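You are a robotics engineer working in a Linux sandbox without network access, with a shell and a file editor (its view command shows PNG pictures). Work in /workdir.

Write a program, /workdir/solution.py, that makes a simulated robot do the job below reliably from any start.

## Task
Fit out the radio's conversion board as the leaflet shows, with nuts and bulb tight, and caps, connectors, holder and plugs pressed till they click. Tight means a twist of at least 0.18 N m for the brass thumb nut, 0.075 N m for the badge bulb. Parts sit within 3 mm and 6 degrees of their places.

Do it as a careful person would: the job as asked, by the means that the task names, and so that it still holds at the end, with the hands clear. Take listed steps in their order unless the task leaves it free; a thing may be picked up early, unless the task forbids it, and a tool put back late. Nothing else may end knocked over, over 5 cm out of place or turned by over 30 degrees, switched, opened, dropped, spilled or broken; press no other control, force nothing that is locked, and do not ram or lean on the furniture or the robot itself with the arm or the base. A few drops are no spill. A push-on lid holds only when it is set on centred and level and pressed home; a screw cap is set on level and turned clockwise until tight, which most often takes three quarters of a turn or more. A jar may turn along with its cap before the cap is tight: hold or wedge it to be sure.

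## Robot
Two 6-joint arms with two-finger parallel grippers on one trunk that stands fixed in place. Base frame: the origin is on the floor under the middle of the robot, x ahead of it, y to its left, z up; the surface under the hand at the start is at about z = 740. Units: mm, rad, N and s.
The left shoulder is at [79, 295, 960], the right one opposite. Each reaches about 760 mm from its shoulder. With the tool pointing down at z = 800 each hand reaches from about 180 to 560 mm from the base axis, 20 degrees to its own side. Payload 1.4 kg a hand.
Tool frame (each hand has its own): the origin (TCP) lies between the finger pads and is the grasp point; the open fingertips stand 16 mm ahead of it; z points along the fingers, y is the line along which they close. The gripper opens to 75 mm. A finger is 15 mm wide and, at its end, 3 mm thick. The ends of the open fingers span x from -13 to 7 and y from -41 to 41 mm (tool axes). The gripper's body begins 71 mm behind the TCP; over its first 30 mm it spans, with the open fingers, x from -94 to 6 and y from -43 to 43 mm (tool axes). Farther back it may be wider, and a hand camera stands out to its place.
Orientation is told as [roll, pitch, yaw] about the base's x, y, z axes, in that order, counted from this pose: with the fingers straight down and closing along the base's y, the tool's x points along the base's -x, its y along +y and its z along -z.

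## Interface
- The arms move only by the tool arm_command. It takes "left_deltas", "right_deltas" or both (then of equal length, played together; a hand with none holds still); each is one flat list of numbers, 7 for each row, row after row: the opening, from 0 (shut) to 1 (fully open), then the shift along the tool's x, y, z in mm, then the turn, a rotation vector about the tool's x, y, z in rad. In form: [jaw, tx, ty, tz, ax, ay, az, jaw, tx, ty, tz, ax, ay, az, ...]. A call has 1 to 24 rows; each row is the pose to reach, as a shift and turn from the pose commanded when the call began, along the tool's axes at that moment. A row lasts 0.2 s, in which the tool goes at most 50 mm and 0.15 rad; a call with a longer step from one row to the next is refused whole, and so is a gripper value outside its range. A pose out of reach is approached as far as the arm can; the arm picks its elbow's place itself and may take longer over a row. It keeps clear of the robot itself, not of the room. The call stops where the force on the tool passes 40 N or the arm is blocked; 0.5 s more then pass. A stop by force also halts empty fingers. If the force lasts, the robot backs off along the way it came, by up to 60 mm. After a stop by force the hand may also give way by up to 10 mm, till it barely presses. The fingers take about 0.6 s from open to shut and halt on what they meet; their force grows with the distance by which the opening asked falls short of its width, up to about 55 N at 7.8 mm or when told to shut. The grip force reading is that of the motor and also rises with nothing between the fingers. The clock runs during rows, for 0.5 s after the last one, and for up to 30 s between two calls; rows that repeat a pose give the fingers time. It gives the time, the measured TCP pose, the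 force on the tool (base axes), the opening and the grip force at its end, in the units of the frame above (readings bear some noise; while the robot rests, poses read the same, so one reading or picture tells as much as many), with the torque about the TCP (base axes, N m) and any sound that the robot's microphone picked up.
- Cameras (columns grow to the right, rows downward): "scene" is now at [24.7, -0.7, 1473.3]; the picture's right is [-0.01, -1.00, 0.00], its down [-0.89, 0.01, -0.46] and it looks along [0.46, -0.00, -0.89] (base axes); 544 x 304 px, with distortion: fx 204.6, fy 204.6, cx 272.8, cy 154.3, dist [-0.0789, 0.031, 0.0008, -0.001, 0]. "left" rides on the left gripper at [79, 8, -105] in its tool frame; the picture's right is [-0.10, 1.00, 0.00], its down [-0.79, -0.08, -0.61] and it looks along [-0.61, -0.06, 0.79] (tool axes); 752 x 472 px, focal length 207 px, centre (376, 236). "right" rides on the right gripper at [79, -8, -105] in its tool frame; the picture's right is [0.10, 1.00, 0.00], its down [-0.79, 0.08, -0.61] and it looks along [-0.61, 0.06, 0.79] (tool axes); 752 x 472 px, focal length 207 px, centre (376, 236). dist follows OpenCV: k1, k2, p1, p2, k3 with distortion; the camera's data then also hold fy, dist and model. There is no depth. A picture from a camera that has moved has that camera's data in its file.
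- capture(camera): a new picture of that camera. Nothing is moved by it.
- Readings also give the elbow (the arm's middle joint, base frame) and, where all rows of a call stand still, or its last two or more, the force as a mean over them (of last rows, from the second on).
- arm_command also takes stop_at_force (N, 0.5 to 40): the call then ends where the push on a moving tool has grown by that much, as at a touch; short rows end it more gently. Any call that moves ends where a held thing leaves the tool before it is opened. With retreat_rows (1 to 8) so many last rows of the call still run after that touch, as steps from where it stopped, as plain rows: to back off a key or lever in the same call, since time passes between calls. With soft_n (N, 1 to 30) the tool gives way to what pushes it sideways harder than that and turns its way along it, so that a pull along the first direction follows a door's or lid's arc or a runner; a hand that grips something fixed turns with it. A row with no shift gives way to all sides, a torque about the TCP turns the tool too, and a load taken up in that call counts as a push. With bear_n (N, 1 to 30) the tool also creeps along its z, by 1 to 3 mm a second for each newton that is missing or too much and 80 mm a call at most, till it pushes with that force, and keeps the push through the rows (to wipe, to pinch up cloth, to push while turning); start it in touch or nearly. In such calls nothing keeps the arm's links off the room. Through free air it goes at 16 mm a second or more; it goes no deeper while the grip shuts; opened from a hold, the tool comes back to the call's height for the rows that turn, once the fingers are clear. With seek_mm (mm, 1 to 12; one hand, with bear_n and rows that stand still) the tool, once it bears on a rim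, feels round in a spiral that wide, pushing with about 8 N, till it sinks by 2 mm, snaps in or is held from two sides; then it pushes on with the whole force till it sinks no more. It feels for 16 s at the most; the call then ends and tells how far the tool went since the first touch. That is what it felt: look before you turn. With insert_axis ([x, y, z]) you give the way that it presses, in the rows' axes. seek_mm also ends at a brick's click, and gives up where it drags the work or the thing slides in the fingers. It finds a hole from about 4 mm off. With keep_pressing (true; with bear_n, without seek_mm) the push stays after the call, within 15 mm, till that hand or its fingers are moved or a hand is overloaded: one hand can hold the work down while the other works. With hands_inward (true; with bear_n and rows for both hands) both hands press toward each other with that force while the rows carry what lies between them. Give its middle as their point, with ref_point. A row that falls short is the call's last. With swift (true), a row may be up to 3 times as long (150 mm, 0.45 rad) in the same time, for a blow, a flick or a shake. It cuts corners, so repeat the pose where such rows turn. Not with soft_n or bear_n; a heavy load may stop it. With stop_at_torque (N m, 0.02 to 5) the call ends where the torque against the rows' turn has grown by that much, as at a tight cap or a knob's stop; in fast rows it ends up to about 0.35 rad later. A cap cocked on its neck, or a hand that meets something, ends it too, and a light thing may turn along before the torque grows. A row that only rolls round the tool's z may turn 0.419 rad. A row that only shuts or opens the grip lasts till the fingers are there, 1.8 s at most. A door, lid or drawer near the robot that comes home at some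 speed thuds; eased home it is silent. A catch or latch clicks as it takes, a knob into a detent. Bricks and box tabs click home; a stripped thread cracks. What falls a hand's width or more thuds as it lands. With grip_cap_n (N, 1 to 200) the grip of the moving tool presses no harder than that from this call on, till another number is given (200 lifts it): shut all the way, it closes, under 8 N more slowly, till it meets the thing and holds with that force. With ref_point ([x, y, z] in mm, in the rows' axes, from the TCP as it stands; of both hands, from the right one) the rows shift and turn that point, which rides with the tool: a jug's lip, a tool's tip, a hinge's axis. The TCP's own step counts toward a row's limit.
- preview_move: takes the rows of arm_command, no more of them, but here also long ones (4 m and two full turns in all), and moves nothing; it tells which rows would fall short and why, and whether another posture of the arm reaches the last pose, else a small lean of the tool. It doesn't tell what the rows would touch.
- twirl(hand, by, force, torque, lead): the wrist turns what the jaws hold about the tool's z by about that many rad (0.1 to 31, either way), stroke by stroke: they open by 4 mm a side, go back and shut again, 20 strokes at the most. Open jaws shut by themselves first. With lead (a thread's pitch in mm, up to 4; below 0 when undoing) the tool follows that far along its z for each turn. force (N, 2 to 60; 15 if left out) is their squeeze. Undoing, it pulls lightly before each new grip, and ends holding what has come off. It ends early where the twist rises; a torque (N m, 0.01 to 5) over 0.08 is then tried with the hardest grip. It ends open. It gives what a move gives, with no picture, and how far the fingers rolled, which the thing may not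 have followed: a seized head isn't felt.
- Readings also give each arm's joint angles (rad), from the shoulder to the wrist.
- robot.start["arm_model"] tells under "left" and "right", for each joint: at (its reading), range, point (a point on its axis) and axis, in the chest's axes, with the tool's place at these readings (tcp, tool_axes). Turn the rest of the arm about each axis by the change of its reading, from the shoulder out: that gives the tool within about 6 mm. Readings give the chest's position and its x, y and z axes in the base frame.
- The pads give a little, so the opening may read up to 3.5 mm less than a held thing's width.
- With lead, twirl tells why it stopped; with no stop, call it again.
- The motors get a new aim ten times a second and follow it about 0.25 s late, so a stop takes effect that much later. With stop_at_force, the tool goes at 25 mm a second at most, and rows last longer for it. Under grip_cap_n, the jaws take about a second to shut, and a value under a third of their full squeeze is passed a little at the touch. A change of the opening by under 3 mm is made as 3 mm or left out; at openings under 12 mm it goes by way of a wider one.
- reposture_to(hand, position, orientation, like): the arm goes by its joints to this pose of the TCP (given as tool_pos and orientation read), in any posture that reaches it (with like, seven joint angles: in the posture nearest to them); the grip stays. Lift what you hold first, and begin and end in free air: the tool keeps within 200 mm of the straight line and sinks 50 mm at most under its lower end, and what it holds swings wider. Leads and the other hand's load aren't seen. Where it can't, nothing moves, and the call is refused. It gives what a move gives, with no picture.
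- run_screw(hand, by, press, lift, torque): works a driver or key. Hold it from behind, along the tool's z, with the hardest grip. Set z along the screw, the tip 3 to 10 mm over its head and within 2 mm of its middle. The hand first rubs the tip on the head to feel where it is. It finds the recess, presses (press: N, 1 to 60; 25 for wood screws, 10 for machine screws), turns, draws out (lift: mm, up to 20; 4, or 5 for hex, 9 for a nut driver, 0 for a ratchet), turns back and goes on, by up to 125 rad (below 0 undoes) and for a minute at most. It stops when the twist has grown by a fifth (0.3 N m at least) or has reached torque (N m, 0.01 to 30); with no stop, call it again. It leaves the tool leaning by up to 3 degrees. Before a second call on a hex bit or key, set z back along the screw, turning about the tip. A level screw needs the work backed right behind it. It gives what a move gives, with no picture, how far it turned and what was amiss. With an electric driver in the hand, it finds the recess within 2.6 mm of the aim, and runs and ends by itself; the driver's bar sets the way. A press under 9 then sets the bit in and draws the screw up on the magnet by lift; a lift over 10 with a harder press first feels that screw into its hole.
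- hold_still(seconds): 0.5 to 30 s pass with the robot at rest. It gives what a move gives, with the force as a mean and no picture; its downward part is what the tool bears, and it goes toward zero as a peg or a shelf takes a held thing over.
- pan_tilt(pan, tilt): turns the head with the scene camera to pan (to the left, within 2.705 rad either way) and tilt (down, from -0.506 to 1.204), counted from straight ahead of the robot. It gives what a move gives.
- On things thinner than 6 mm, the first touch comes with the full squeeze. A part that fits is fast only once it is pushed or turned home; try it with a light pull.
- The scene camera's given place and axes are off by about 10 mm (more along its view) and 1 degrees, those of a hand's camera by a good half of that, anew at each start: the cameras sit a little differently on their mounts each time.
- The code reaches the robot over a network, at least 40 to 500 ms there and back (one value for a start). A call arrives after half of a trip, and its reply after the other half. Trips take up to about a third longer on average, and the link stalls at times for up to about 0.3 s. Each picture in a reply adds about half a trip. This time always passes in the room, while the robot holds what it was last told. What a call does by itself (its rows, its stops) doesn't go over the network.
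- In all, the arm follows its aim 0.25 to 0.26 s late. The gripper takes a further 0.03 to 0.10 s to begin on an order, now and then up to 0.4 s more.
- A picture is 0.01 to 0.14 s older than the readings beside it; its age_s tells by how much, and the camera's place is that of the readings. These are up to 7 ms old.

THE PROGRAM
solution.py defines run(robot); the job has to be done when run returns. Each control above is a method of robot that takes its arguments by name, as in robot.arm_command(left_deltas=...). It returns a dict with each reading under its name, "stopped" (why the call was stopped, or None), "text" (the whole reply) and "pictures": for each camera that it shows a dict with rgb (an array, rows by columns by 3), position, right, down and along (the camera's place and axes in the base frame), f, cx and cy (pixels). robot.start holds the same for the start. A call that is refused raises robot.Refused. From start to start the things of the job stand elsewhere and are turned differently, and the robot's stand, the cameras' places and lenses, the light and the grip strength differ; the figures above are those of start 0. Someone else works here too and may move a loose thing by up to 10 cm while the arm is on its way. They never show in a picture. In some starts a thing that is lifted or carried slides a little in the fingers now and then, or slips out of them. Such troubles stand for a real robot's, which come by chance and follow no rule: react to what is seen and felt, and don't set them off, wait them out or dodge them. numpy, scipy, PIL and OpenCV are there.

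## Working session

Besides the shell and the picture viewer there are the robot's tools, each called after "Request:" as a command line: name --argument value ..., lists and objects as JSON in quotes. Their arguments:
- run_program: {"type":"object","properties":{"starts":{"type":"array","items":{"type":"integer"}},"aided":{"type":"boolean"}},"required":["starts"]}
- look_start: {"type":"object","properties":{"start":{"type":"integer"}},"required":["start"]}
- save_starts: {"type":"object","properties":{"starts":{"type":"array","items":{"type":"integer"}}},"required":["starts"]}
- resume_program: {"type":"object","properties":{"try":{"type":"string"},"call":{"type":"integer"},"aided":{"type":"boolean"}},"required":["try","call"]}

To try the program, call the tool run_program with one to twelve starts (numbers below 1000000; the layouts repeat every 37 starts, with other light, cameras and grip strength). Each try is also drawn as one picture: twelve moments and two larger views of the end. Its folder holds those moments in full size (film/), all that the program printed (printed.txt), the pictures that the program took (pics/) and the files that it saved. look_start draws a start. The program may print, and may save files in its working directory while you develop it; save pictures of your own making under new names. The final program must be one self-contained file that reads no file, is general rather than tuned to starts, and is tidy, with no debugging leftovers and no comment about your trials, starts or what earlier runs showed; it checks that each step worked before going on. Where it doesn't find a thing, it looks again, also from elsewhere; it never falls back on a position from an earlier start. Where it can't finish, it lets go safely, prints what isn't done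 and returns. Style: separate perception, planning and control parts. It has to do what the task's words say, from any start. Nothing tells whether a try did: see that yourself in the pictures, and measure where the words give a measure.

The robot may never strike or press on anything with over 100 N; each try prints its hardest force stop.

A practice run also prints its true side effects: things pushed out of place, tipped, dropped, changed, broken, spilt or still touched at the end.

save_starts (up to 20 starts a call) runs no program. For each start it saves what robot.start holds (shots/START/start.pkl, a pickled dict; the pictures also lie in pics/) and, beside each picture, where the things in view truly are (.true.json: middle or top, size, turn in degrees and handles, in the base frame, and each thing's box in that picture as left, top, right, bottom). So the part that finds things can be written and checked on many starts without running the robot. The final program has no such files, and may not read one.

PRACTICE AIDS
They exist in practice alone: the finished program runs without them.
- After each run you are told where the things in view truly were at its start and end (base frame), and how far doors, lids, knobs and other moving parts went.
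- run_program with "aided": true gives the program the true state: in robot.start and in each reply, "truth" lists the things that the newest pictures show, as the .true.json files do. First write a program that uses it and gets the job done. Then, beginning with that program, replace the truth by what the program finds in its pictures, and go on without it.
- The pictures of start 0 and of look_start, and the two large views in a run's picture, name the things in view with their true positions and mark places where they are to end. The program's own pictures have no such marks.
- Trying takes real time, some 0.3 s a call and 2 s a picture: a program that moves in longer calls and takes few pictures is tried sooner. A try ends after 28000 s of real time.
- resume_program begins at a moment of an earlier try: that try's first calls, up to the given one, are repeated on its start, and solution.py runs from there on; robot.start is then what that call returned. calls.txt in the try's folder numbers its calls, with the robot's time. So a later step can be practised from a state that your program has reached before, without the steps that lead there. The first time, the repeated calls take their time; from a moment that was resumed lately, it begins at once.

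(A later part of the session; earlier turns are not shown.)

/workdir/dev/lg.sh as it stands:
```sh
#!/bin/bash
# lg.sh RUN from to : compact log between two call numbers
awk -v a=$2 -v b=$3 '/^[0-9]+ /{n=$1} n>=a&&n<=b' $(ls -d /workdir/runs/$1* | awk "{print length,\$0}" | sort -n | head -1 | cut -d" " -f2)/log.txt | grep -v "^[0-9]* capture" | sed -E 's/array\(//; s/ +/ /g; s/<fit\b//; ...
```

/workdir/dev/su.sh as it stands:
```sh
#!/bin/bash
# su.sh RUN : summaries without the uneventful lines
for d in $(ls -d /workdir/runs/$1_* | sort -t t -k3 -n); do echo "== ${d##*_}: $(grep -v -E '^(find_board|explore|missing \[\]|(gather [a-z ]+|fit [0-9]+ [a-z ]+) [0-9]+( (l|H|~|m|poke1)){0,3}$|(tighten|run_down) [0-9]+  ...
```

Request:
run_program --starts '[205,210,211,212,213,215,198,197,199,202,189,193]'

```text
start 205: the program ran to its end; ended at 2033 s after 1157 calls; force stops 0; side effects: none; picture: runs/041_start205/film.png
truly, at the start (base frame, mm): conversion board middle [572.0, 77.0, 778.0], turned -88.0 degrees; red amplifier module middle [605.0, -141.0, 751.0], turned -18.0 degrees; white spacer middle [509.0, -91.0, 747.0], turned -44.0 degrees; white spacer middle [379.0, -176.0, 747.0], turned -41.0 degrees; black power supply middle [651.0, 293.0, 756.0], turned -105.0 degrees; wooden clamp bar middle [416.0, 425.0, 746.0], turned -127.0 degrees; black post cap middle [487.0, -129.0, 746.0], turned -121.0 degrees; black post cap middle [427.0, -84.0, 746.0], turned 134.0 degrees; black post cap middle [537.0, -249.0, 746.0], turned -13.0 degrees; black post cap middle [495.0, -300.0, 746.0], turned -30.0 degrees; green terminal block middle [436.0, -278.0, 746.0], turned 46.0 degrees; green terminal block middle [475.0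, -183.0, 746.0], turned -136.0 degrees; brass thumb nut middle [376.0, 328.0, 747.0], turned 31.0 degrees; brass thumb nut middle [567.0, 304.0, 747.0], turned 58.0 degrees; green lever connector middle [411.0, 169.0, 747.0], turned 38.0 degrees; green lever connector middle [513.0, 292.0, 747.0], turned -25.0 degrees
truly, at the end (base frame, mm): conversion board middle [572.0, 77.0, 778.0], turned -88.0 degrees; red amplifier module middle [527.0, 138.0, 780.0], turned -88.0 degrees; black power supply middle [623.0, 141.0, 771.0], turned -88.0 degrees; wooden clamp bar middle [623.0, 136.0, 793.0], turned -88.0 degrees; green terminal block middle [500.0, 119.0, 782.0], turned -88.0 degrees; green terminal block middle [499.0, 155.0, 782.0], turned -88.0 degrees; brass thumb nut middle [589.0, 135.0, 806.0], turned 62.0 degrees; brass thumb nut middle [657.0, 137.0, 806.0], turned 131.0 degrees; green lever connector middle [523.0, -25.0, 762.0], turned 92.0 degrees; green lever connector middle [522.0, 31.0, 762.0], turned 92.0 degrees; badge lamp holder middle [625.0, -7.0, 779.0], turned 74.0 degrees; badge bulb middle [625.0, -7.0, 810.0], turned 141.0 degrees; brown test lead middle [425.0, -508.0, 743.0]; brown test plug middle [408.0, -594.0, 746.0], turned 0.0 degrees; brown test plug middle [442.0, -594.0, 746.0], turned 0.0 degrees; green test lead middle [494.0, -508.0, 743.0]

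start 210: the program ran to its end; ended at 1792 s after 1164 calls; force stops 0; side effects: none; picture: runs/041_start210/film.png
truly, at the start (base frame, mm): conversion board middle [575.0, 80.0, 778.0], turned -90.0 degrees; red amplifier module middle [650.0, -205.0, 751.0], turned -104.0 degrees; white spacer middle [459.0, -216.0, 747.0], turned 57.0 degrees; white spacer middle [419.0, 96.0, 747.0], turned 9.0 degrees; white spacer middle [430.0, -152.0, 747.0], turned -2.0 degrees; black power supply middle [688.0, 298.0, 756.0], turned -176.0 degrees; wooden clamp bar middle [507.0, 286.0, 746.0], turned -61.0 degrees; black post cap middle [471.0, -98.0, 746.0], turned 17.0 degrees; black post cap middle [396.0, -95.0, 746.0], turned 128.0 degrees; black post cap middle [565.0, -201.0, 746.0], turned 61.0 degrees; black post cap middle [427.0, -272.0, 746.0], turned 56.0 degrees; green terminal block middle [426.0, 151.0, 746.0], turned -93.0 degrees; green terminal block middle [518.0, -125.0, 746.0], turned 32.0 degrees; brass thumb nut middle [706.0, 175.0, 747.0], turned -93.0 degrees; brass thumb nut middle [389.0, 294.0, 747.0], turned -86.0 degrees; green lever connector middle [416.0, 233.0, 747.0], turned 160.0 degrees
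truly, at the end (base frame, mm): conversion board middle [576.0, 79.0, 778.0], turned -91.0 degrees; red amplifier module middle [532.0, 141.0, 780.0], turned -90.0 degrees; white spacer middle [500.0, 94.0, 762.0], turned 102.0 degrees; white spacer middle [564.0, 92.0, 762.0], turned 141.0 degrees; black power supply middle [629.0, 142.0, 771.0], turned -91.0 degrees; wooden clamp bar middle [628.0, 137.0, 793.0], turned -90.0 degrees; black post cap middle [500.0, 93.0, 778.0], turned -63.0 degrees; black post cap middle [565.0, 191.0, 778.0], turned -78.0 degrees; black post cap middle [564.0, 93.0, 778.0], turned 161.0 degrees; green terminal block middle [505.0, 160.0, 782.0], turned 90.0 degrees; green terminal block middle [505.0, 124.0, 782.0], turned 90.0 degrees; brass thumb nut middle [595.0, 137.0, 806.0], turned -164.0 degrees; brass thumb nut middle [663.0, 137.0, 806.0], turned -147.0 degrees; green lever connector middle [524.0, 36.0, 762.0], turned 89.0 degrees; green lever connector middle [523.0, -20.0, 762.0], turned 89.0 degrees; badge lamp holder middle [625.0, -7.0, 779.0], turned 83.0 degrees

start 211: the program ran to its end; ended at 1578 s after 982 calls; force stops 0; side effects: none; picture: runs/041_start211/film.png
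truly, at the start (base frame, mm): conversion board middle [475.0, -20.0, 778.0], turned -90.0 degrees; red amplifier module middle [548.0, -292.0, 751.0], turned -86.0 degrees; white spacer middle [417.0, -250.0, 747.0], turned -1.0 degrees; white spacer middle [660.0, -353.0, 747.0], turned -2.0 degrees; white spacer middle [352.0, -275.0, 747.0], turned -111.0 degrees; white spacer middle [651.0, -315.0, 747.0], turned 115.0 degrees; black power supply middle [576.0, 246.0, 756.0], turned -98.0 degrees; wooden clamp bar middle [506.0, 185.0, 746.0], turned 0.0 degrees; black post cap middle [441.0, -378.0, 746.0], turned -37.0 degrees; black post cap middle [359.0, -183.0, 746.0], turned -166.0 degrees; black post cap middle [485.0, -200.0, 746.0], turned 119.0 degrees; black post cap middle [454.0, -279.0, 746.0], turned -52.0 degrees; green terminal block middle [399.0, -392.0, 746.0], turned -12.0 degrees; green terminal block middle [573.0, -179.0, 746.0], turned 95.0 degrees; brass thumb nut middle [428.0, 247.0, 747.0], turned 22.0 degrees; brass thumb nut middle [437.0, 154.0, 747.0], turned -114.0 degrees
truly, at the end (base frame, mm): conversion board middle [476.0, -19.0, 778.0], turned -90.0 degrees; red amplifier module middle [432.0, 43.0, 780.0], turned -90.0 degrees; white spacer middle [464.0, 92.0, 762.0], turned 56.0 degrees; white spacer middle [400.0, -6.0, 762.0], turned 58.0 degrees; white spacer middle [400.0, 92.0, 762.0], turned 130.0 degrees; black power supply middle [529.0, 42.0, 771.0], turned -91.0 degrees; wooden clamp bar middle [528.0, 39.0, 793.0], turned -90.0 degrees; black post cap middle [464.0, -6.0, 778.0], turned -94.0 degrees; black post cap middle [465.0, 92.0, 778.0], turned -117.0 degrees; black post cap middle [401.0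, 92.0, 778.0], turned 8.0 degrees; green terminal block middle [405.0, 24.0, 782.0], turned -89.0 degrees; green terminal block middle [405.0, 60.0, 782.0], turned -90.0 degrees; brass thumb nut middle [562.0, 38.0, 806.0], turned 71.0 degrees; brass thumb nut middle [494.0, 38.0, 806.0], turned 15.0 degrees; green lever connector middle [424.0, -119.0, 762.0], turned 89.0 degrees; green lever connector middle [424.0, -63.0, 762.0], turned -90.0 degrees

start 212: the program ran to its end; ended at 2900 s after 1381 calls; force stops 0; side effects: none; picture: runs/041_start212/film.png
truly, at the start (base frame, mm): conversion board middle [389.0, 95.0, 778.0], turned -88.0 degrees; red amplifier module middle [415.0, -171.0, 751.0], turned -139.0 degrees; white spacer middle [478.0, -263.0, 747.0], turned 109.0 degrees; white spacer middle [526.0, -160.0, 747.0], turned 75.0 degrees; white spacer middle [307.0, -350.0, 747.0], turned 95.0 degrees; white spacer middle [188.0, -114.0, 747.0], turned 130.0 degrees; black power supply middle [468.0, 323.0, 756.0], turned -90.0 degrees; wooden clamp bar middle [402.0, 316.0, 746.0], turned -21.0 degrees; black post cap middle [196.0, 162.0, 746.0], turned -93.0 degrees; black post cap middle [255.0, -90.0, 746.0], turned 178.0 degrees; black post cap middle [235.0, -148.0, 746.0], turned -17.0 degrees; green terminal block middle [274.0, -212.0, 746.0], turned 68.0 degrees; green terminal block middle [217.0, -205.0, 746.0], turned -103.0 degrees; brass thumb nut middle [245.0, 306.0, 747.0], turned 52.0 degrees; brass thumb nut middle [212.0, 210.0, 747.0], turned 148.0 degrees; green lever connector middle [199.0, 356.0, 747.0], turned -163.0 degrees
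truly, at the end (base frame, mm): conversion board middle [390.0, 97.0, 778.0], turned -89.0 degrees; red amplifier module middle [345.0, 158.0, 780.0], turned -89.0 degrees; white spacer middle [313.0, 108.0, 762.0], turned 8.0 degrees; white spacer middle [377.0, 109.0, 762.0], turned -2.0 degrees; black power supply middle [441.0, 160.0, 771.0], turned -89.0 degrees; wooden clamp bar middle [441.0, 155.0, 793.0], turned -89.0 degrees; black post cap middle [658.0, -106.0, 746.0], turned -50.0 degrees; black post cap middle [376.0, 207.0, 778.0], turned 60.0 degrees; black post cap middle [378.0, 109.0, 778.0], turned -164.0 degrees; green terminal block middle [317.0, 175.0, 782.0], turned 91.0 degrees; green terminal block middle [318.0, 139.0, 782.0], turned -89.0 degrees; brass thumb nut middle [407.0, 155.0, 806.0], turned -100.0 degrees; brass thumb nut middle [475.0, 156.0, 806.0], turned -45.0 degrees; green lever connector middle [340.0, -5.0, 762.0], turned 91.0 degrees; green lever connector middle [339.0, 51.0, 762.0], turned -88.0 degrees; badge lamp holder middle [442.0, 11.0, 779.0], turned -168.0 degrees
FAILED 7 the cap is not where it was
FAILED 8 the arm falls short

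start 213: the program ran to its end; ended at 1649 s after 1033 calls; force stops 0; side effects: none; picture: runs/041_start213/film.png
truly, at the start (base frame, mm): conversion board middle [458.0, 43.0, 778.0], turned -91.0 degrees; red amplifier module middle [386.0, -279.0, 751.0], turned -163.0 degrees; white spacer middle [319.0, -174.0, 747.0], turned 7.0 degrees; white spacer middle [581.0, -32.0, 747.0], turned -52.0 degrees; white spacer middle [276.0, -25.0, 747.0], turned -135.0 degrees; white spacer middle [680.0, -263.0, 747.0], turned -1.0 degrees; black power supply middle [566.0, 260.0, 756.0], turned 140.0 degrees; wooden clamp bar middle [302.0, 356.0, 746.0], turned -168.0 degrees; black post cap middle [415.0, -197.0, 746.0], turned 28.0 degrees; black post cap middle [617.0, -40.0, 746.0], turned 62.0 degrees; black post cap middle [327.0, -143.0, 746.0], turned 76.0 degrees; black post cap middle [395.0, -414.0, 746.0], turned -32.0 degrees; green terminal block middle [272.0, -148.0, 746.0], turned 139.0 degrees; green terminal block middle [392.0, -154.0, 746.0], turned -135.0 degrees; brass thumb nut middle [398.0, 415.0, 747.0], turned -120.0 degrees; brass thumb nut middle [465.0, 321.0, 747.0], turned -14.0 degrees
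truly, at the end (base frame, mm): conversion board middle [458.0, 43.0, 778.0], turned -92.0 degrees; red amplifier module middle [416.0, 106.0, 780.0], turned -92.0 degrees; white spacer middle [386.0, 156.0, 762.0], turned 19.0 degrees; white spacer middle [382.0, 59.0, 762.0], turned 59.0 degrees; black power supply middle [513.0, 104.0, 771.0], turned -92.0 degrees; wooden clamp bar middle [512.0, 99.0, 793.0], turned 88.0 degrees; black post cap middle [386.0, 156.0, 778.0], turned 91.0 degrees; black post cap middle [383.0, 59.0, 778.0], turned -44.0 degrees; green terminal block middle [388.0, 89.0, 782.0], turned -92.0 degrees; green terminal block middle [389.0, 125.0, 782.0], turned -92.0 degrees; brass thumb nut middle [546.0, 99.0, 806.0], turned 178.0 degrees; brass thumb nut middle [478.0, 101.0, 806.0], turned -167.0 degrees; green lever connector middle [403.0, -55.0, 762.0], turned 88.0 degrees; green lever connector middle [405.0, 1.0, 762.0], turned 89.0 degrees; badge lamp holder middle [506.0, -44.0, 779.0], turned 72.0 degrees; badge bulb middle [506.0, -44.0, 810.0], turned -54.0 degrees

start 215: the program ran to its end; ended at 1840 s after 1162 calls; force stops 0; side effects: none; picture: runs/041_start215/film.png
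truly, at the start (base frame, mm): conversion board middle [557.0, 0.0, 778.0], turned -91.0 degrees; red amplifier module middle [714.0, -295.0, 751.0], turned 95.0 degrees; white spacer middle [371.0, -181.0, 747.0], turned -118.0 degrees; white spacer middle [429.0, -261.0, 747.0], turned -15.0 degrees; white spacer middle [543.0, -358.0, 747.0], turned 92.0 degrees; white spacer middle [560.0, -204.0, 747.0], turned -2.0 degrees; black power supply middle [665.0, 254.0, 756.0], turned -78.0 degrees; wooden clamp bar middle [591.0, 201.0, 746.0], turned 7.0 degrees; black post cap middle [526.0, -294.0, 746.0], turned 92.0 degrees; black post cap middle [361.0, -228.0, 746.0], turned -10.0 degrees; black post cap middle [435.0, -188.0, 746.0], turned -150.0 degrees; green terminal block middle [427.0, -132.0, 746.0], turned -72.0 degrees; green terminal block middle [417.0, 138.0, 746.0], turned -81.0 degrees; brass thumb nut middle [500.0, 257.0, 747.0], turned -64.0 degrees; brass thumb nut middle [426.0, 265.0, 747.0], turned 50.0 degrees; green lever connector middle [392.0, 86.0, 747.0], turned -163.0 degrees
truly, at the end (base frame, mm): conversion board middle [558.0, -1.0, 778.0], turned -91.0 degrees; red amplifier module middle [515.0, 62.0, 780.0], turned -91.0 degrees; white spacer middle [484.0, 112.0, 762.0], turned 30.0 degrees; white spacer middle [483.0, 14.0, 762.0], turned 133.0 degrees; black power supply middle [612.0, 60.0, 771.0], turned -92.0 degrees; wooden clamp bar middle [612.0, 55.0, 793.0], turned 88.0 degrees; black post cap middle [482.0, 14.0, 778.0], turned -94.0 degrees; black post cap middle [485.0, 112.0, 778.0], turned 164.0 degrees; green terminal block middle [489.0, 80.0, 782.0], turned 90.0 degrees; green terminal block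 middle [488.0, 44.0, 782.0], turned -92.0 degrees; brass thumb nut middle [578.0, 57.0, 806.0], turned 34.0 degrees; brass thumb nut middle [646.0, 55.0, 806.0], turned 49.0 degrees; green lever connector middle [505.0, -44.0, 762.0], turned 88.0 degrees; green lever connector middle [504.0, -100.0, 762.0], turned 88.0 degrees; badge lamp holder middle [606.0, -88.0, 779.0], turned 37.0 degrees; badge bulb middle [606.0, -87.0, 810.0], turned 104.0 degrees

start 198: the program ran to its end; ended at 1909 s after 1055 calls; force stops 0; side effects: none; picture: runs/041_start198/film.png
truly, at the start (base frame, mm): conversion board middle [498.0, -21.0, 778.0], turned -91.0 degrees; red amplifier module middle [618.0, -337.0, 751.0], turned 38.0 degrees; white spacer middle [412.0, -323.0, 747.0], turned 127.0 degrees; white spacer middle [485.0, -188.0, 747.0], turned 56.0 degrees; white spacer middle [393.0, -357.0, 747.0], turned 22.0 degrees; white spacer middle [352.0, -254.0, 747.0], turned -163.0 degrees; black power supply middle [547.0, 252.0, 756.0], turned 45.0 degrees; wooden clamp bar middle [372.0, 311.0, 746.0], turned 150.0 degrees; black post cap middle [407.0, -180.0, 746.0], turned -62.0 degrees; black post cap middle [535.0, -214.0, 746.0], turned 177.0 degrees; black post cap middle [319.0, -235.0, 746.0], turned -138.0 degrees; black post cap middle [347.0, -193.0, 746.0], turned 143.0 degrees; green terminal block middle [394.0, -244.0, 746.0], turned -81.0 degrees; green terminal block middle [456.0, -296.0, 746.0], turned -154.0 degrees; brass thumb nut middle [438.0, 255.0, 747.0], turned 76.0 degrees; brass thumb nut middle [278.0, 108.0, 747.0], turned -29.0 degrees
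truly, at the end (base frame, mm): conversion board middle [499.0, -21.0, 778.0], turned -91.0 degrees; red amplifier module middle [456.0, 42.0, 780.0], turned -91.0 degrees; white spacer middle [425.0, 91.0, 762.0], turned -159.0 degrees; white spacer middle [424.0, -6.0, 762.0], turned 82.0 degrees; black power supply middle [552.0, 41.0, 771.0], turned -91.0 degrees; wooden clamp bar middle [553.0, 35.0, 793.0], turned 89.0 degrees; black post cap middle [489.0, 90.0, 778.0], turned 73.0 degrees; black post cap middle [487.0, -8.0, 778.0], turned 45.0 degrees; black post cap middle [423.0, -7.0, 778.0], turned 120.0 degrees; black post cap middle [425.0, 91.0, 778.0], turned -124.0 degrees; green terminal block middle [429.0, 24.0, 782.0], turned 89.0 degrees; green terminal block middle [429.0, 60.0, 782.0], turned 89.0 degrees; brass thumb nut middle [586.0, 35.0, 806.0], turned -30.0 degrees; brass thumb nut middle [518.0, 36.0, 806.0], turned -68.0 degrees; green lever connector middle [445.0, -120.0, 762.0], turned -91.0 degrees; green lever connector middle [446.0, -64.0, 762.0], turned 89.0 degrees

start 197: the program ran to its end; ended at 1634 s after 1034 calls; force stops 0; side effects: none; picture: runs/041_start197/film.png
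truly, at the start (base frame, mm): conversion board middle [375.0, -20.0, 778.0], turned -90.0 degrees; red amplifier module middle [437.0, -291.0, 751.0], turned 112.0 degrees; white spacer middle [223.0, -235.0, 747.0], turned -135.0 degrees; white spacer middle [199.0, -419.0, 747.0], turned 37.0 degrees; white spacer middle [516.0, -217.0, 747.0], turned -143.0 degrees; white spacer middle [592.0, -268.0, 747.0], turned 110.0 degrees; black power supply middle [396.0, 237.0, 756.0], turned -96.0 degrees; wooden clamp bar middle [288.0, 253.0, 746.0], turned 178.0 degrees; black post cap middle [316.0, -214.0, 746.0], turned 88.0 degrees; black post cap middle [507.0, 47.0, 746.0], turned 1.0 degrees; black post cap middle [257.0, -448.0, 746.0], turned -108.0 degrees; black post cap middle [291.0, -317.0, 746.0], turned -56.0 degrees; green terminal block middle [510.0, -93.0, 746.0], turned -160.0 degrees; green terminal block middle [203.0, 21.0, 746.0], turned 117.0 degrees; brass thumb nut middle [192.0, 71.0, 747.0], turned 176.0 degrees; brass thumb nut middle [217.0, 340.0, 747.0], turned 91.0 degrees
truly, at the end (base frame, mm): conversion board middle [376.0, -19.0, 778.0], turned -90.0 degrees; red amplifier module middle [331.0, 43.0, 780.0], turned -90.0 degrees; black power supply middle [428.0, 43.0, 771.0], turned -91.0 degrees; wooden clamp bar middle [428.0, 38.0, 793.0], turned -90.0 degrees; green terminal block middle [304.0, 61.0, 782.0], turned 91.0 degrees; green terminal block middle [304.0, 25.0, 782.0], turned 90.0 degrees; brass thumb nut middle [462.0, 39.0, 806.0], turned -180.0 degrees; brass thumb nut middle [394.0, 39.0, 806.0], turned -143.0 degrees; green lever connector middle [324.0, -119.0, 762.0], turned 89.0 degrees; green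 lever connector middle [324.0, -63.0, 762.0], turned 89.0 degrees; badge lamp holder middle [426.0, -105.0, 779.0], turned -134.0 degrees; badge bulb middle [426.0, -106.0, 810.0], turned -66.0 degrees; supply plug middle [331.0, 85.0, 793.0], turned -179.0 degrees; green test lead middle [294.0, -608.0, 743.0]; brown test lead middle [225.0, -608.0, 743.0]; white test lead middle [363.0, -608.0, 743.0]

start 199: the program ran to its end; ended at 1918 s after 1214 calls; force stops 0; side effects: none; picture: runs/041_start199/film.png
truly, at the start (base frame, mm): conversion board middle [578.0, 92.0, 778.0], turned -89.0 degrees; red amplifier module middle [592.0, -213.0, 751.0], turned 68.0 degrees; white spacer middle [438.0, 42.0, 747.0], turned 38.0 degrees; white spacer middle [558.0, -69.0, 747.0], turned -13.0 degrees; white spacer middle [390.0, 91.0, 747.0], turned 79.0 degrees; white spacer middle [355.0, -79.0, 747.0], turned 83.0 degrees; black power supply middle [628.0, 320.0, 756.0], turned -87.0 degrees; wooden clamp bar middle [483.0, 289.0, 746.0], turned -26.0 degrees; black post cap middle [429.0, -289.0, 746.0], turned -75.0 degrees; black post cap middle [369.0, -231.0, 746.0], turned -14.0 degrees; black post cap middle [466.0, -113.0, 746.0], turned -152.0 degrees; black post cap middle [525.0, -88.0, 746.0], turned -4.0 degrees; green terminal block middle [422.0, -130.0, 746.0], turned -165.0 degrees; green terminal block middle [424.0, 132.0, 746.0], turned -53.0 degrees; brass thumb nut middle [398.0, 227.0, 747.0], turned -1.0 degrees; brass thumb nut middle [423.0, 451.0, 747.0], turned 78.0 degrees
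truly, at the end (base frame, mm): conversion board middle [579.0, 93.0, 778.0], turned -89.0 degrees; red amplifier module middle [533.0, 154.0, 780.0], turned -88.0 degrees; black power supply middle [629.0, 157.0, 771.0], turned -89.0 degrees; wooden clamp bar middle [630.0, 152.0, 793.0], turned -88.0 degrees; brass thumb nut middle [595.0, 151.0, 806.0], turned -112.0 degrees; brass thumb nut middle [663.0, 153.0, 806.0], turned 38.0 degrees; green lever connector middle [529.0, -8.0, 762.0], turned 92.0 degrees; green lever connector middle [528.0, 48.0, 762.0], turned 92.0 degrees; badge lamp holder middle [631.0, 8.0, 779.0], turned 80.0 degrees; badge bulb middle [631.0, 8.0, 810.0], turned 80.0 degrees; brown test lead middle [375.0, -508.0, 743.0]; brown test plug middle [358.0, -594.0, 746.0], turned 0.0 degrees; brown test plug middle [392.0, -594.0, 746.0], turned 0.0 degrees; green test lead middle [444.0, -508.0, 743.0]; green test plug middle [427.0, -594.0, 746.0], turned 0.0 degrees; green test plug middle [461.0, -594.0, 746.0], turned 0.0 degrees

start 202: the program ran to its end; ended at 1813 s after 1176 calls; force stops 0; side effects: none; picture: runs/041_start202/film.png
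truly, at the start (base frame, mm): conversion board middle [593.0, 141.0, 778.0], turned -91.0 degrees; red amplifier module middle [619.0, -119.0, 751.0], turned -84.0 degrees; white spacer middle [449.0, 182.0, 747.0], turned 145.0 degrees; white spacer middle [450.0, -15.0, 747.0], turned -88.0 degrees; white spacer middle [420.0, -59.0, 747.0], turned 116.0 degrees; black power supply middle [688.0, 350.0, 756.0], turned -153.0 degrees; wooden clamp bar middle [564.0, 342.0, 746.0], turned 56.0 degrees; black post cap middle [529.0, -266.0, 746.0], turned 7.0 degrees; black post cap middle [382.0, -37.0, 746.0], turned 149.0 degrees; black post cap middle [488.0, -138.0, 746.0], turned -90.0 degrees; green terminal block middle [446.0, -203.0, 746.0], turned 33.0 degrees; green terminal block middle [412.0, -98.0, 746.0], turned -96.0 degrees; brass thumb nut middle [507.0, 420.0, 747.0], turned 157.0 degrees; brass thumb nut middle [421.0, 459.0, 747.0], turned -161.0 degrees; green lever connector middle [420.0, 249.0, 747.0], turned 19.0 degrees; green lever connector middle [392.0, 299.0, 747.0], turned 70.0 degrees
truly, at the end (base frame, mm): conversion board middle [593.0, 142.0, 778.0], turned -91.0 degrees; red amplifier module middle [550.0, 204.0, 780.0], turned -91.0 degrees; white spacer middle [581.0, 155.0, 762.0], turned 7.0 degrees; black power supply middle [646.0, 204.0, 771.0], turned -92.0 degrees; wooden clamp bar middle [646.0, 199.0, 793.0], turned 90.0 degrees; black post cap middle [583.0, 253.0, 778.0], turned -138.0 degrees; black post cap middle [581.0, 155.0, 778.0], turned -137.0 degrees; green terminal block middle [522.0, 187.0, 782.0], turned -91.0 degrees; green terminal block middle [523.0, 223.0, 782.0], turned 88.0 degrees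; brass thumb nut middle [680.0, 198.0, 806.0], turned 140.0 degrees; brass thumb nut middle [612.0, 200.0, 806.0], turned -54.0 degrees; green lever connector middle [540.0, 99.0, 762.0], turned 89.0 degrees; green lever connector middle [539.0, 43.0, 762.0], turned 89.0 degrees; badge lamp holder middle [642.0, 55.0, 779.0], turned 144.0 degrees; badge bulb middle [642.0, 56.0, 810.0], turned 78.0 degrees; supply plug middle [550.0, 246.0, 793.0], turned 102.0 degrees

start 189: the program ran to its end; ended at 2038 s after 1110 calls; force stops 0; side effects: none; picture: runs/041_start189/film.png
truly, at the start (base frame, mm): conversion board middle [562.0, 125.0, 778.0], turned -92.0 degrees; red amplifier module middle [716.0, -184.0, 751.0], turned 92.0 degrees; white spacer middle [429.0, 172.0, 747.0], turned -111.0 degrees; white spacer middle [480.0, -222.0, 747.0], turned -7.0 degrees; white spacer middle [485.0, -59.0, 747.0], turned 171.0 degrees; black power supply middle [678.0, 337.0, 756.0], turned -108.0 degrees; wooden clamp bar middle [453.0, 396.0, 746.0], turned -133.0 degrees; black post cap middle [417.0, -36.0, 746.0], turned -80.0 degrees; black post cap middle [445.0, -220.0, 746.0], turned 41.0 degrees; black post cap middle [436.0, -167.0, 746.0], turned 68.0 degrees; black post cap middle [407.0, -95.0, 746.0], turned -7.0 degrees; green terminal block middle [523.0, -261.0, 746.0], turned -23.0 degrees; green terminal block middle [378.0, 105.0, 746.0], turned 101.0 degrees; brass thumb nut middle [706.0, 182.0, 747.0], turned -130.0 degrees; brass thumb nut middle [409.0, 220.0, 747.0], turned -114.0 degrees; green lever connector middle [528.0, 542.0, 747.0], turned -59.0 degrees
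truly, at the end (base frame, mm): conversion board middle [561.0, 126.0, 778.0], turned -92.0 degrees; red amplifier module middle [519.0, 189.0, 780.0], turned -91.0 degrees; white spacer middle [550.0, 139.0, 762.0], turned -37.0 degrees; black power supply middle [615.0, 186.0, 771.0], turned -92.0 degrees; wooden clamp bar middle [615.0, 182.0, 793.0], turned -91.0 degrees; black post cap middle [552.0, 237.0, 778.0], turned 101.0 degrees; black post cap middle [485.0, 141.0, 778.0], turned -30.0 degrees; black post cap middle [549.0, 139.0, 778.0], turned -178.0 degrees; green terminal block middle [492.0, 208.0, 782.0], turned 89.0 degrees; green terminal block middle [491.0, 172.0, 782.0], turned 89.0 degrees; brass thumb nut middle [581.0, 183.0, 806.0], turned 77.0 degrees; brass thumb nut middle [649.0, 181.0, 806.0], turned -158.0 degrees; green lever connector middle [505.0, 28.0, 762.0], turned -92.0 degrees; green lever connector middle [508.0, 84.0, 762.0], turned 89.0 degrees; badge lamp holder middle [608.0, 38.0, 779.0], turned 107.0 degrees; badge bulb middle [608.0, 38.0, 810.0], turned 139.0 degrees

start 193: the program ran to its end; ended at 1766 s after 1120 calls; force stops 0; side effects: none; picture: runs/041_start193/film.png
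truly, at the start (base frame, mm): conversion board middle [544.0, 40.0, 778.0], turned -94.0 degrees; red amplifier module middle [599.0, -186.0, 751.0], turned -83.0 degrees; white spacer middle [468.0, -241.0, 747.0], turned 61.0 degrees; white spacer middle [624.0, -309.0, 747.0], turned -32.0 degrees; white spacer middle [414.0, -243.0, 747.0], turned 46.0 degrees; white spacer middle [511.0, -128.0, 747.0], turned 131.0 degrees; black power supply middle [704.0, 335.0, 756.0], turned -97.0 degrees; wooden clamp bar middle [372.0, 88.0, 746.0], turned 178.0 degrees; black post cap middle [362.0, -225.0, 746.0], turned 81.0 degrees; black post cap middle [342.0, -127.0, 746.0], turned -21.0 degrees; black post cap middle [438.0, -194.0, 746.0], turned -9.0 degrees; black post cap middle [323.0, -182.0, 746.0], turned -164.0 degrees; green terminal block middle [371.0, -184.0, 746.0], turned -65.0 degrees; green terminal block middle [685.0, -242.0, 746.0], turned 105.0 degrees; brass thumb nut middle [625.0, 212.0, 747.0], turned -143.0 degrees; brass thumb nut middle [448.0, 328.0, 747.0], turned -156.0 degrees
truly, at the end (base frame, mm): conversion board middle [543.0, 41.0, 778.0], turned -94.0 degrees; red amplifier module middle [503.0, 105.0, 780.0], turned -93.0 degrees; white spacer middle [468.0, 59.0, 762.0], turned -111.0 degrees; black power supply middle [600.0, 100.0, 771.0], turned -94.0 degrees; wooden clamp bar middle [600.0, 95.0, 793.0], turned -94.0 degrees; black post cap middle [468.0, 59.0, 778.0], turned -121.0 degrees; black post cap middle [532.0, 55.0, 778.0], turned 65.0 degrees; black post cap middle [538.0, 153.0, 778.0], turned -51.0 degrees; green terminal block middle [477.0, 125.0, 782.0], turned -93.0 degrees; green terminal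 block middle [475.0, 89.0, 782.0], turned 87.0 degrees; brass thumb nut middle [633.0, 94.0, 806.0], turned -140.0 degrees; brass thumb nut middle [565.0, 98.0, 806.0], turned 80.0 degrees; green lever connector middle [489.0, 0.0, 762.0], turned -93.0 degrees; green lever connector middle [485.0, -55.0, 762.0], turned -93.0 degrees; badge lamp holder middle [588.0, -47.0, 779.0], turned 96.0 degrees; badge bulb middle [589.0, -46.0, 810.0], turned -3.0 degrees
```

```bash
cd /workdir && dev/su.sh 041 900
```

```text
== start189: missing ['amplifier'];complete 29 r s;9 terminal block 383 l l [424: is not where it was] l ~;10 terminal block 473 s;11 power supply 501 H l ^ ~ ~;clear_cord 11 power supply 550 s;cpu 137 calls 1110 left [];
== start193: clear_lane lever connector 460 H l;clear_lane bulb 475 H l;11 power supply 491 H l ^ [525: : the held thing left the to] s ~ ^;clear_cord 11 power supply 567;cpu 128 calls 1120 left [];
== start197: missing ['cap'];complete 29 r r s;7 cap 297 [307: no free path] l l;8 cap 357 [368: no free path] l l;clear_cord 11 power supply 545;13 thumb nut 569 [572: the arm falls short];14 thumb nut 660 [663: the arm falls short] [668: the arm falls short];cpu 138 calls 1034 left [];
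== start198: missing ['thumb nut'];complete 31 s;clear_lane thumb nut 481 H ~ l;11 power supply 498 ^;clear_cord 11 power supply 524 s;14 thumb nut 652 r r s;19 bulb 969 s l;cpu 135 calls 1055 left [];
== start199: missing ['thumb nut'];complete 31 r s;clear_lane clamp bar 474 H l;clear_lane lever connector 489 H l;11 power supply 504 H l ^ ~;clear_cord 11 power supply 548;13 thumb nut 575 [584: : the held thing left the to];14 thumb nut 698 s;15 plug 895 l [948: is not in its place] s l l;cpu 123 calls 1214 left [];
== start202: missing ['thumb nut'];complete 29 r r r r s;11 power supply 491 l ^;clear_cord 11 power supply 533;13 thumb nut 563 m m ~ m;cpu 132 calls 1176 left [];
== start205: 1 spacer 53 D;7 cap 268 [273: is not where it was] l;clear_lane thumb nut 463 H l;clear_lane lever connector 479 H l;11 power supply 495 H l ^;clear_cord 11 power supply 541;13 thumb nut 568 ~ m m m;18 lamp holder 985 [998: no free path] l ~ l;cpu 129 calls 1157 left [];
== start210: missing ['amplifier'];complete 31 r;4 amplifier 141 H l H ROOM2 H l H l l;clear_lane clamp bar 515 H l;11 power supply 530 l ^;clear_cord 11 power supply 576 s;cpu 131 calls 1164 left [];
== start211: clear_lane clamp bar 433 H l;clear_lane thumb nut 449 H l;clear_lane lever connector 465 H l;clear_cord 11 power supply 505 s;cpu 107 calls 982 left [];
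== start212: gather cap 30 H [32: the arm falls short] H [37: is not where it was] [42: is out of reach] H [46: the arm falls short] H [49: the arm falls short] H [52: the arm falls short] H [55: the arm falls short] H [59: the arm falls short];5 cap 179 H [184: the arm falls short] [190: is not where it was] l;7 cap 300 s [312: is not where it was] [318: is not where it was] s [352: is not where it was] s [392: is not where it was] s [433: is not where it was] s H [476: the arm falls short] H [488: the arm falls short] [495: is not where it was];FAILED 7;8 cap 497 s [531: is not where it was] r s [574: is not where it was] r s [615: is not where it was] s [633: is not where it was] [639: is not where it was] s [675: is not where it was] H [685: the arm falls short] H [697: the arm falls short];FAILED 8;clear_lane clamp bar 809 H l;clear_lane lamp holder 825 H l;clear_cord 11 power supply 865 s;17 lever connector 1195 [1196: : the arm was blocked (arm ] [1201: the arm falls short] l;cpu 323 calls 1381 left [7, 8];
== start213: clear_lane thumb nut 446 H l;11 power supply 461 CORD H l CORD H l ^ ~;clear_cord 11 power supply 525 s;cpu 113 calls 1033 left [];
== start215: complete 29 r r;clear_lane clamp bar 421 H l;clear_lane thumb nut 438 H l;clear_cord 11 power supply 495;15 plug 845 [851: is not where it was] l;17 lever connector 923 ~ m m poke1;cpu 127 calls 1162 left [];
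```

```bash
cd /workdir && dev/lg.sh 041_start212 28 62 260 | cut -c1-260 | head -90
```

```text
 fit board 224 0.87 1 [-0.5 0.7 0.4 0.1 0.1 -0.1]
29 71s r travel<_look_at<observe 6 [331.4 -257.2 885.7] F [4. 2.4 -0.5]  gap 75.0 0.1
CHECKPOINT 30
STEP complete
STEP gather clamp bar
STEP gather lever connector
STEP gather bulb
STEP gather lamp holder
STEP gather thumb nut
STEP gather terminal block
STEP gather cap
 LEG cap [202. 161. 746.] left yaw 75 tilt -30 askew 38.25 lean -0.00 axis [0. 0.97 0.22]
31 78s r park<travel<pick 20 [273.2 -473.1 996.3] F [-1. 0.5 -1.9]  gap 75.0 0.2
32 82s l travel<pick<move 14 [191.6 166.3 876.7] F [2. -0.8 0. ]  gap 38.0 0.1 left hand out of reach approached as far as the arm can: row 11 (row 11: the arm would meet the robot's body; short by 23.0 mm and 0.0 rad)
 TROUBLE the arm falls short
33 83s l open<recover<do 1 [191.1 166.1 875.9] F [-0.88 -0.2 -0.11]  gap 45.0 0.1
34 84s l glide<recover<do 1 [191.1 165.8 875.3] F [-2.3 -0.9 0.1]  gap 45.0 0.1
 LEG cap [202. 161. 746.] left yaw -75 tilt -20 askew 38.25 lean 0.00 axis [0. -0.96 0.29]
35 89s l travel<pick<move 15 [172.2 176.7 949. ] F [-2.9 2.4 -0.9]  gap 38.0 0.1
36 93s l travel<pick<move 14 [202.9 158.5 798.1] F [0. -1. 1.7]  gap 38.0 0.0 left hand out of reach approached as far as the arm can: row 14 (row 14: the arm would meet the robot's body; short by 4.0 mm and 0.0 rad)
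 fit board 754 0.84 2 [0.7 0.3 -1.1 0.1 0.2 -0. ]
 fit cap 50 0.00 0 [-0.2 -0. 0.1 0. 0. -0.3]
 fit cap 50 0.02 4 [-3.8 -4.6 1.3 0.1 0. 3. ]
 fit cap 46 0.03 5 [-3.7 -3.3 1.9 13.8 -0.7 3.6]
 fit board 754 0.84 0 [0. -0. -0. 0. 0. -0.]
 TROUBLE the cap is not where it was
38 96s l open<recover<do 1 [205.5 158.4 797.4] F [0.33 0.28 1.87]  gap 44.8 0.0
39 98s l glide<recover<do 3 [207.6 156.6 809.4] F [1.2 0.8 -1.5]  gap 45.0 0.1
40 113s l park<travel<_look_at 21 [279.4 477. 999.2] F [-1. -0.4 -1.9]  gap 75.0 0.1
41 116s r travel<_look_at<observe 12 [258.6 -151.5 800.6] F [-0.4 -0.4 1.3]  gap 75.0 0.1
 fit board 488 0.76 6 [0.3 -0.3 -2.7 -0.6 0. -0.1]
 TROUBLE the cap is out of reach
43 121s r open<recover<do 1 [258.5 -151.7 800.5] F [-0.35 -0.4 1.27]  gap 75.0 0.1
44 123s r glide<recover<do 3 [258.5 -153.3 811.5] F [0.9 0.4 -2.7]  gap 75.0 0.0
 LEG cap [185. 90. 748.] left yaw 61 tilt -30 askew 38.25 lean 0.12 axis [-0.87 -0.48 -0.12]
45 129s r park<travel<pick 11 [271.3 -467.9 993.7] F [0. 1.3 -1.7]  gap 75.0 0.0
46 133s l travel<pick<move 16 [181. 92.7 873.3] F [-0.7 0.4 1.6]  gap 38.0 0.0 left hand out of reach approached as far as the arm can: row 13 (row 13: the arm would meet the robot's body; short by 5.0 mm and 0.0 rad)
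 TROUBLE the arm falls short
47 134s l open<recover<do 1 [180.4 92.3 873.2] F [-1.42 0.01 1.1 ]  gap 45.0 0.1
48 135s l glide<recover<do 1 [179.8 92.9 872.9] F [3.2 -0.3 -0.3]  gap 45.0 0.1
 LEG cap [185. 90. 748.] left yaw 61 tilt -30 askew 26.0 lean 0.12 axis [-0.87 -0.48 -0.12]
49 140s l travel<pick<move 6 [180.6 97.3 874.7] F [-0.2 0.3 1.1]  gap 26.0 0.1 left hand out of reach approached as far as the arm can: row 3 (row 3: the arm would meet the robot's body; short by 15.0 mm and 0.0 rad)
 TROUBLE the arm falls short
50 141s l open<recover<do 1 [180.2 98. 873.5] F [-1. -0.31 1.46]  gap 33.0 0.1
51 142s l glide<recover<do 1 [180.3 97.9 873.3] F [-0.3 0.4 0.8]  gap 33.0 0.1
 LEG cap [185. 90. 748.] left yaw 61 tilt -30 askew 26.0 lean 0.12 axis [-0.87 -0.48 -0.12]
52 148s l travel<pick<move 6 [180.1 94.7 875.6] F [-0.4 0.5 1.1]  gap 26.0 0.1 left hand out of reach approached as far as the arm can: row 3 (row 3: the arm would meet the robot's body; short by 17.0 mm and 0.0 rad)
 TROUBLE the arm falls short
53 149s l open<recover<do 1 [179.8 95.6 874.8] F [-0.48 0.37 1.66]  gap 33.0 0.0
54 150s l glide<recover<do 1 [179.5 96.1 874.4] F [0.6 -0.4 0.9]  gap 33.0 0.0
 LEG cap [185. 90. 748.] left yaw 51 tilt -30 askew 38.25 lean 0.12 axis [-0.77 -0.63 -0.12]
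55 155s l travel<pick<move 7 [180. 95.6 873.8] F [0. 1.3 1.7]  gap 38.0 0.0 left hand out of reach approached as far as the arm can: row 4 (row 4: the arm would meet the robot's body; short by 3.0 mm and 0.0 rad)
 TROUBLE the arm falls short
56 156s l open<recover<do 1 [180.1 95.7 873.6] F [-0.07 0.29 1.76]  gap 45.0 0.0
57 157s l glide<recover<do 1 [180.1 95.8 873.4] F [0.1 1. 1.2]  gap 45.0 0.1
 LEG cap [185. 90. 748.] right yaw -41 tilt -30 askew 38.25 lean -0.12 axis [0.65 -0.75 0.12]
58 164s l park<travel<pick 13 [281.7 473.3 996.4] F [-3.3 -2.4 -1.7]  gap 75.0 0.1
59 169s r travel<pick<move 20 [186.2 76.4 872.7] F [0.7 0.3 2.3]  gap 38.0 0.1 right hand out of reach approached as far as the arm can: row 18 (row 18: the arm would meet the robot's body; short by 34.0 mm and 0.0 rad)
 TROUBLE the arm falls short
60 170s r open<recover<do 1 [186. 76.1 871.2] F [-0.8 -1.01 0.71]  gap 45.0 0.1
61 172s r glide<recover<do 1 [186.8 75.7 870.2] F [-2.8 -2.8 1.4]  gap 45.0 0.0
CHECKPOINT 61
STEP fit 0 spacer
 LEG spacer [538. -158. 747.] right yaw 15 tilt 35 -> yaw 62 tilt 35 final lean -0.00 width 12
62 176s r travel<pick<fetch 18 [518.7 -163.1 776.7] F [0.2 0.2 1.4]  gap 26.0 0.1
```

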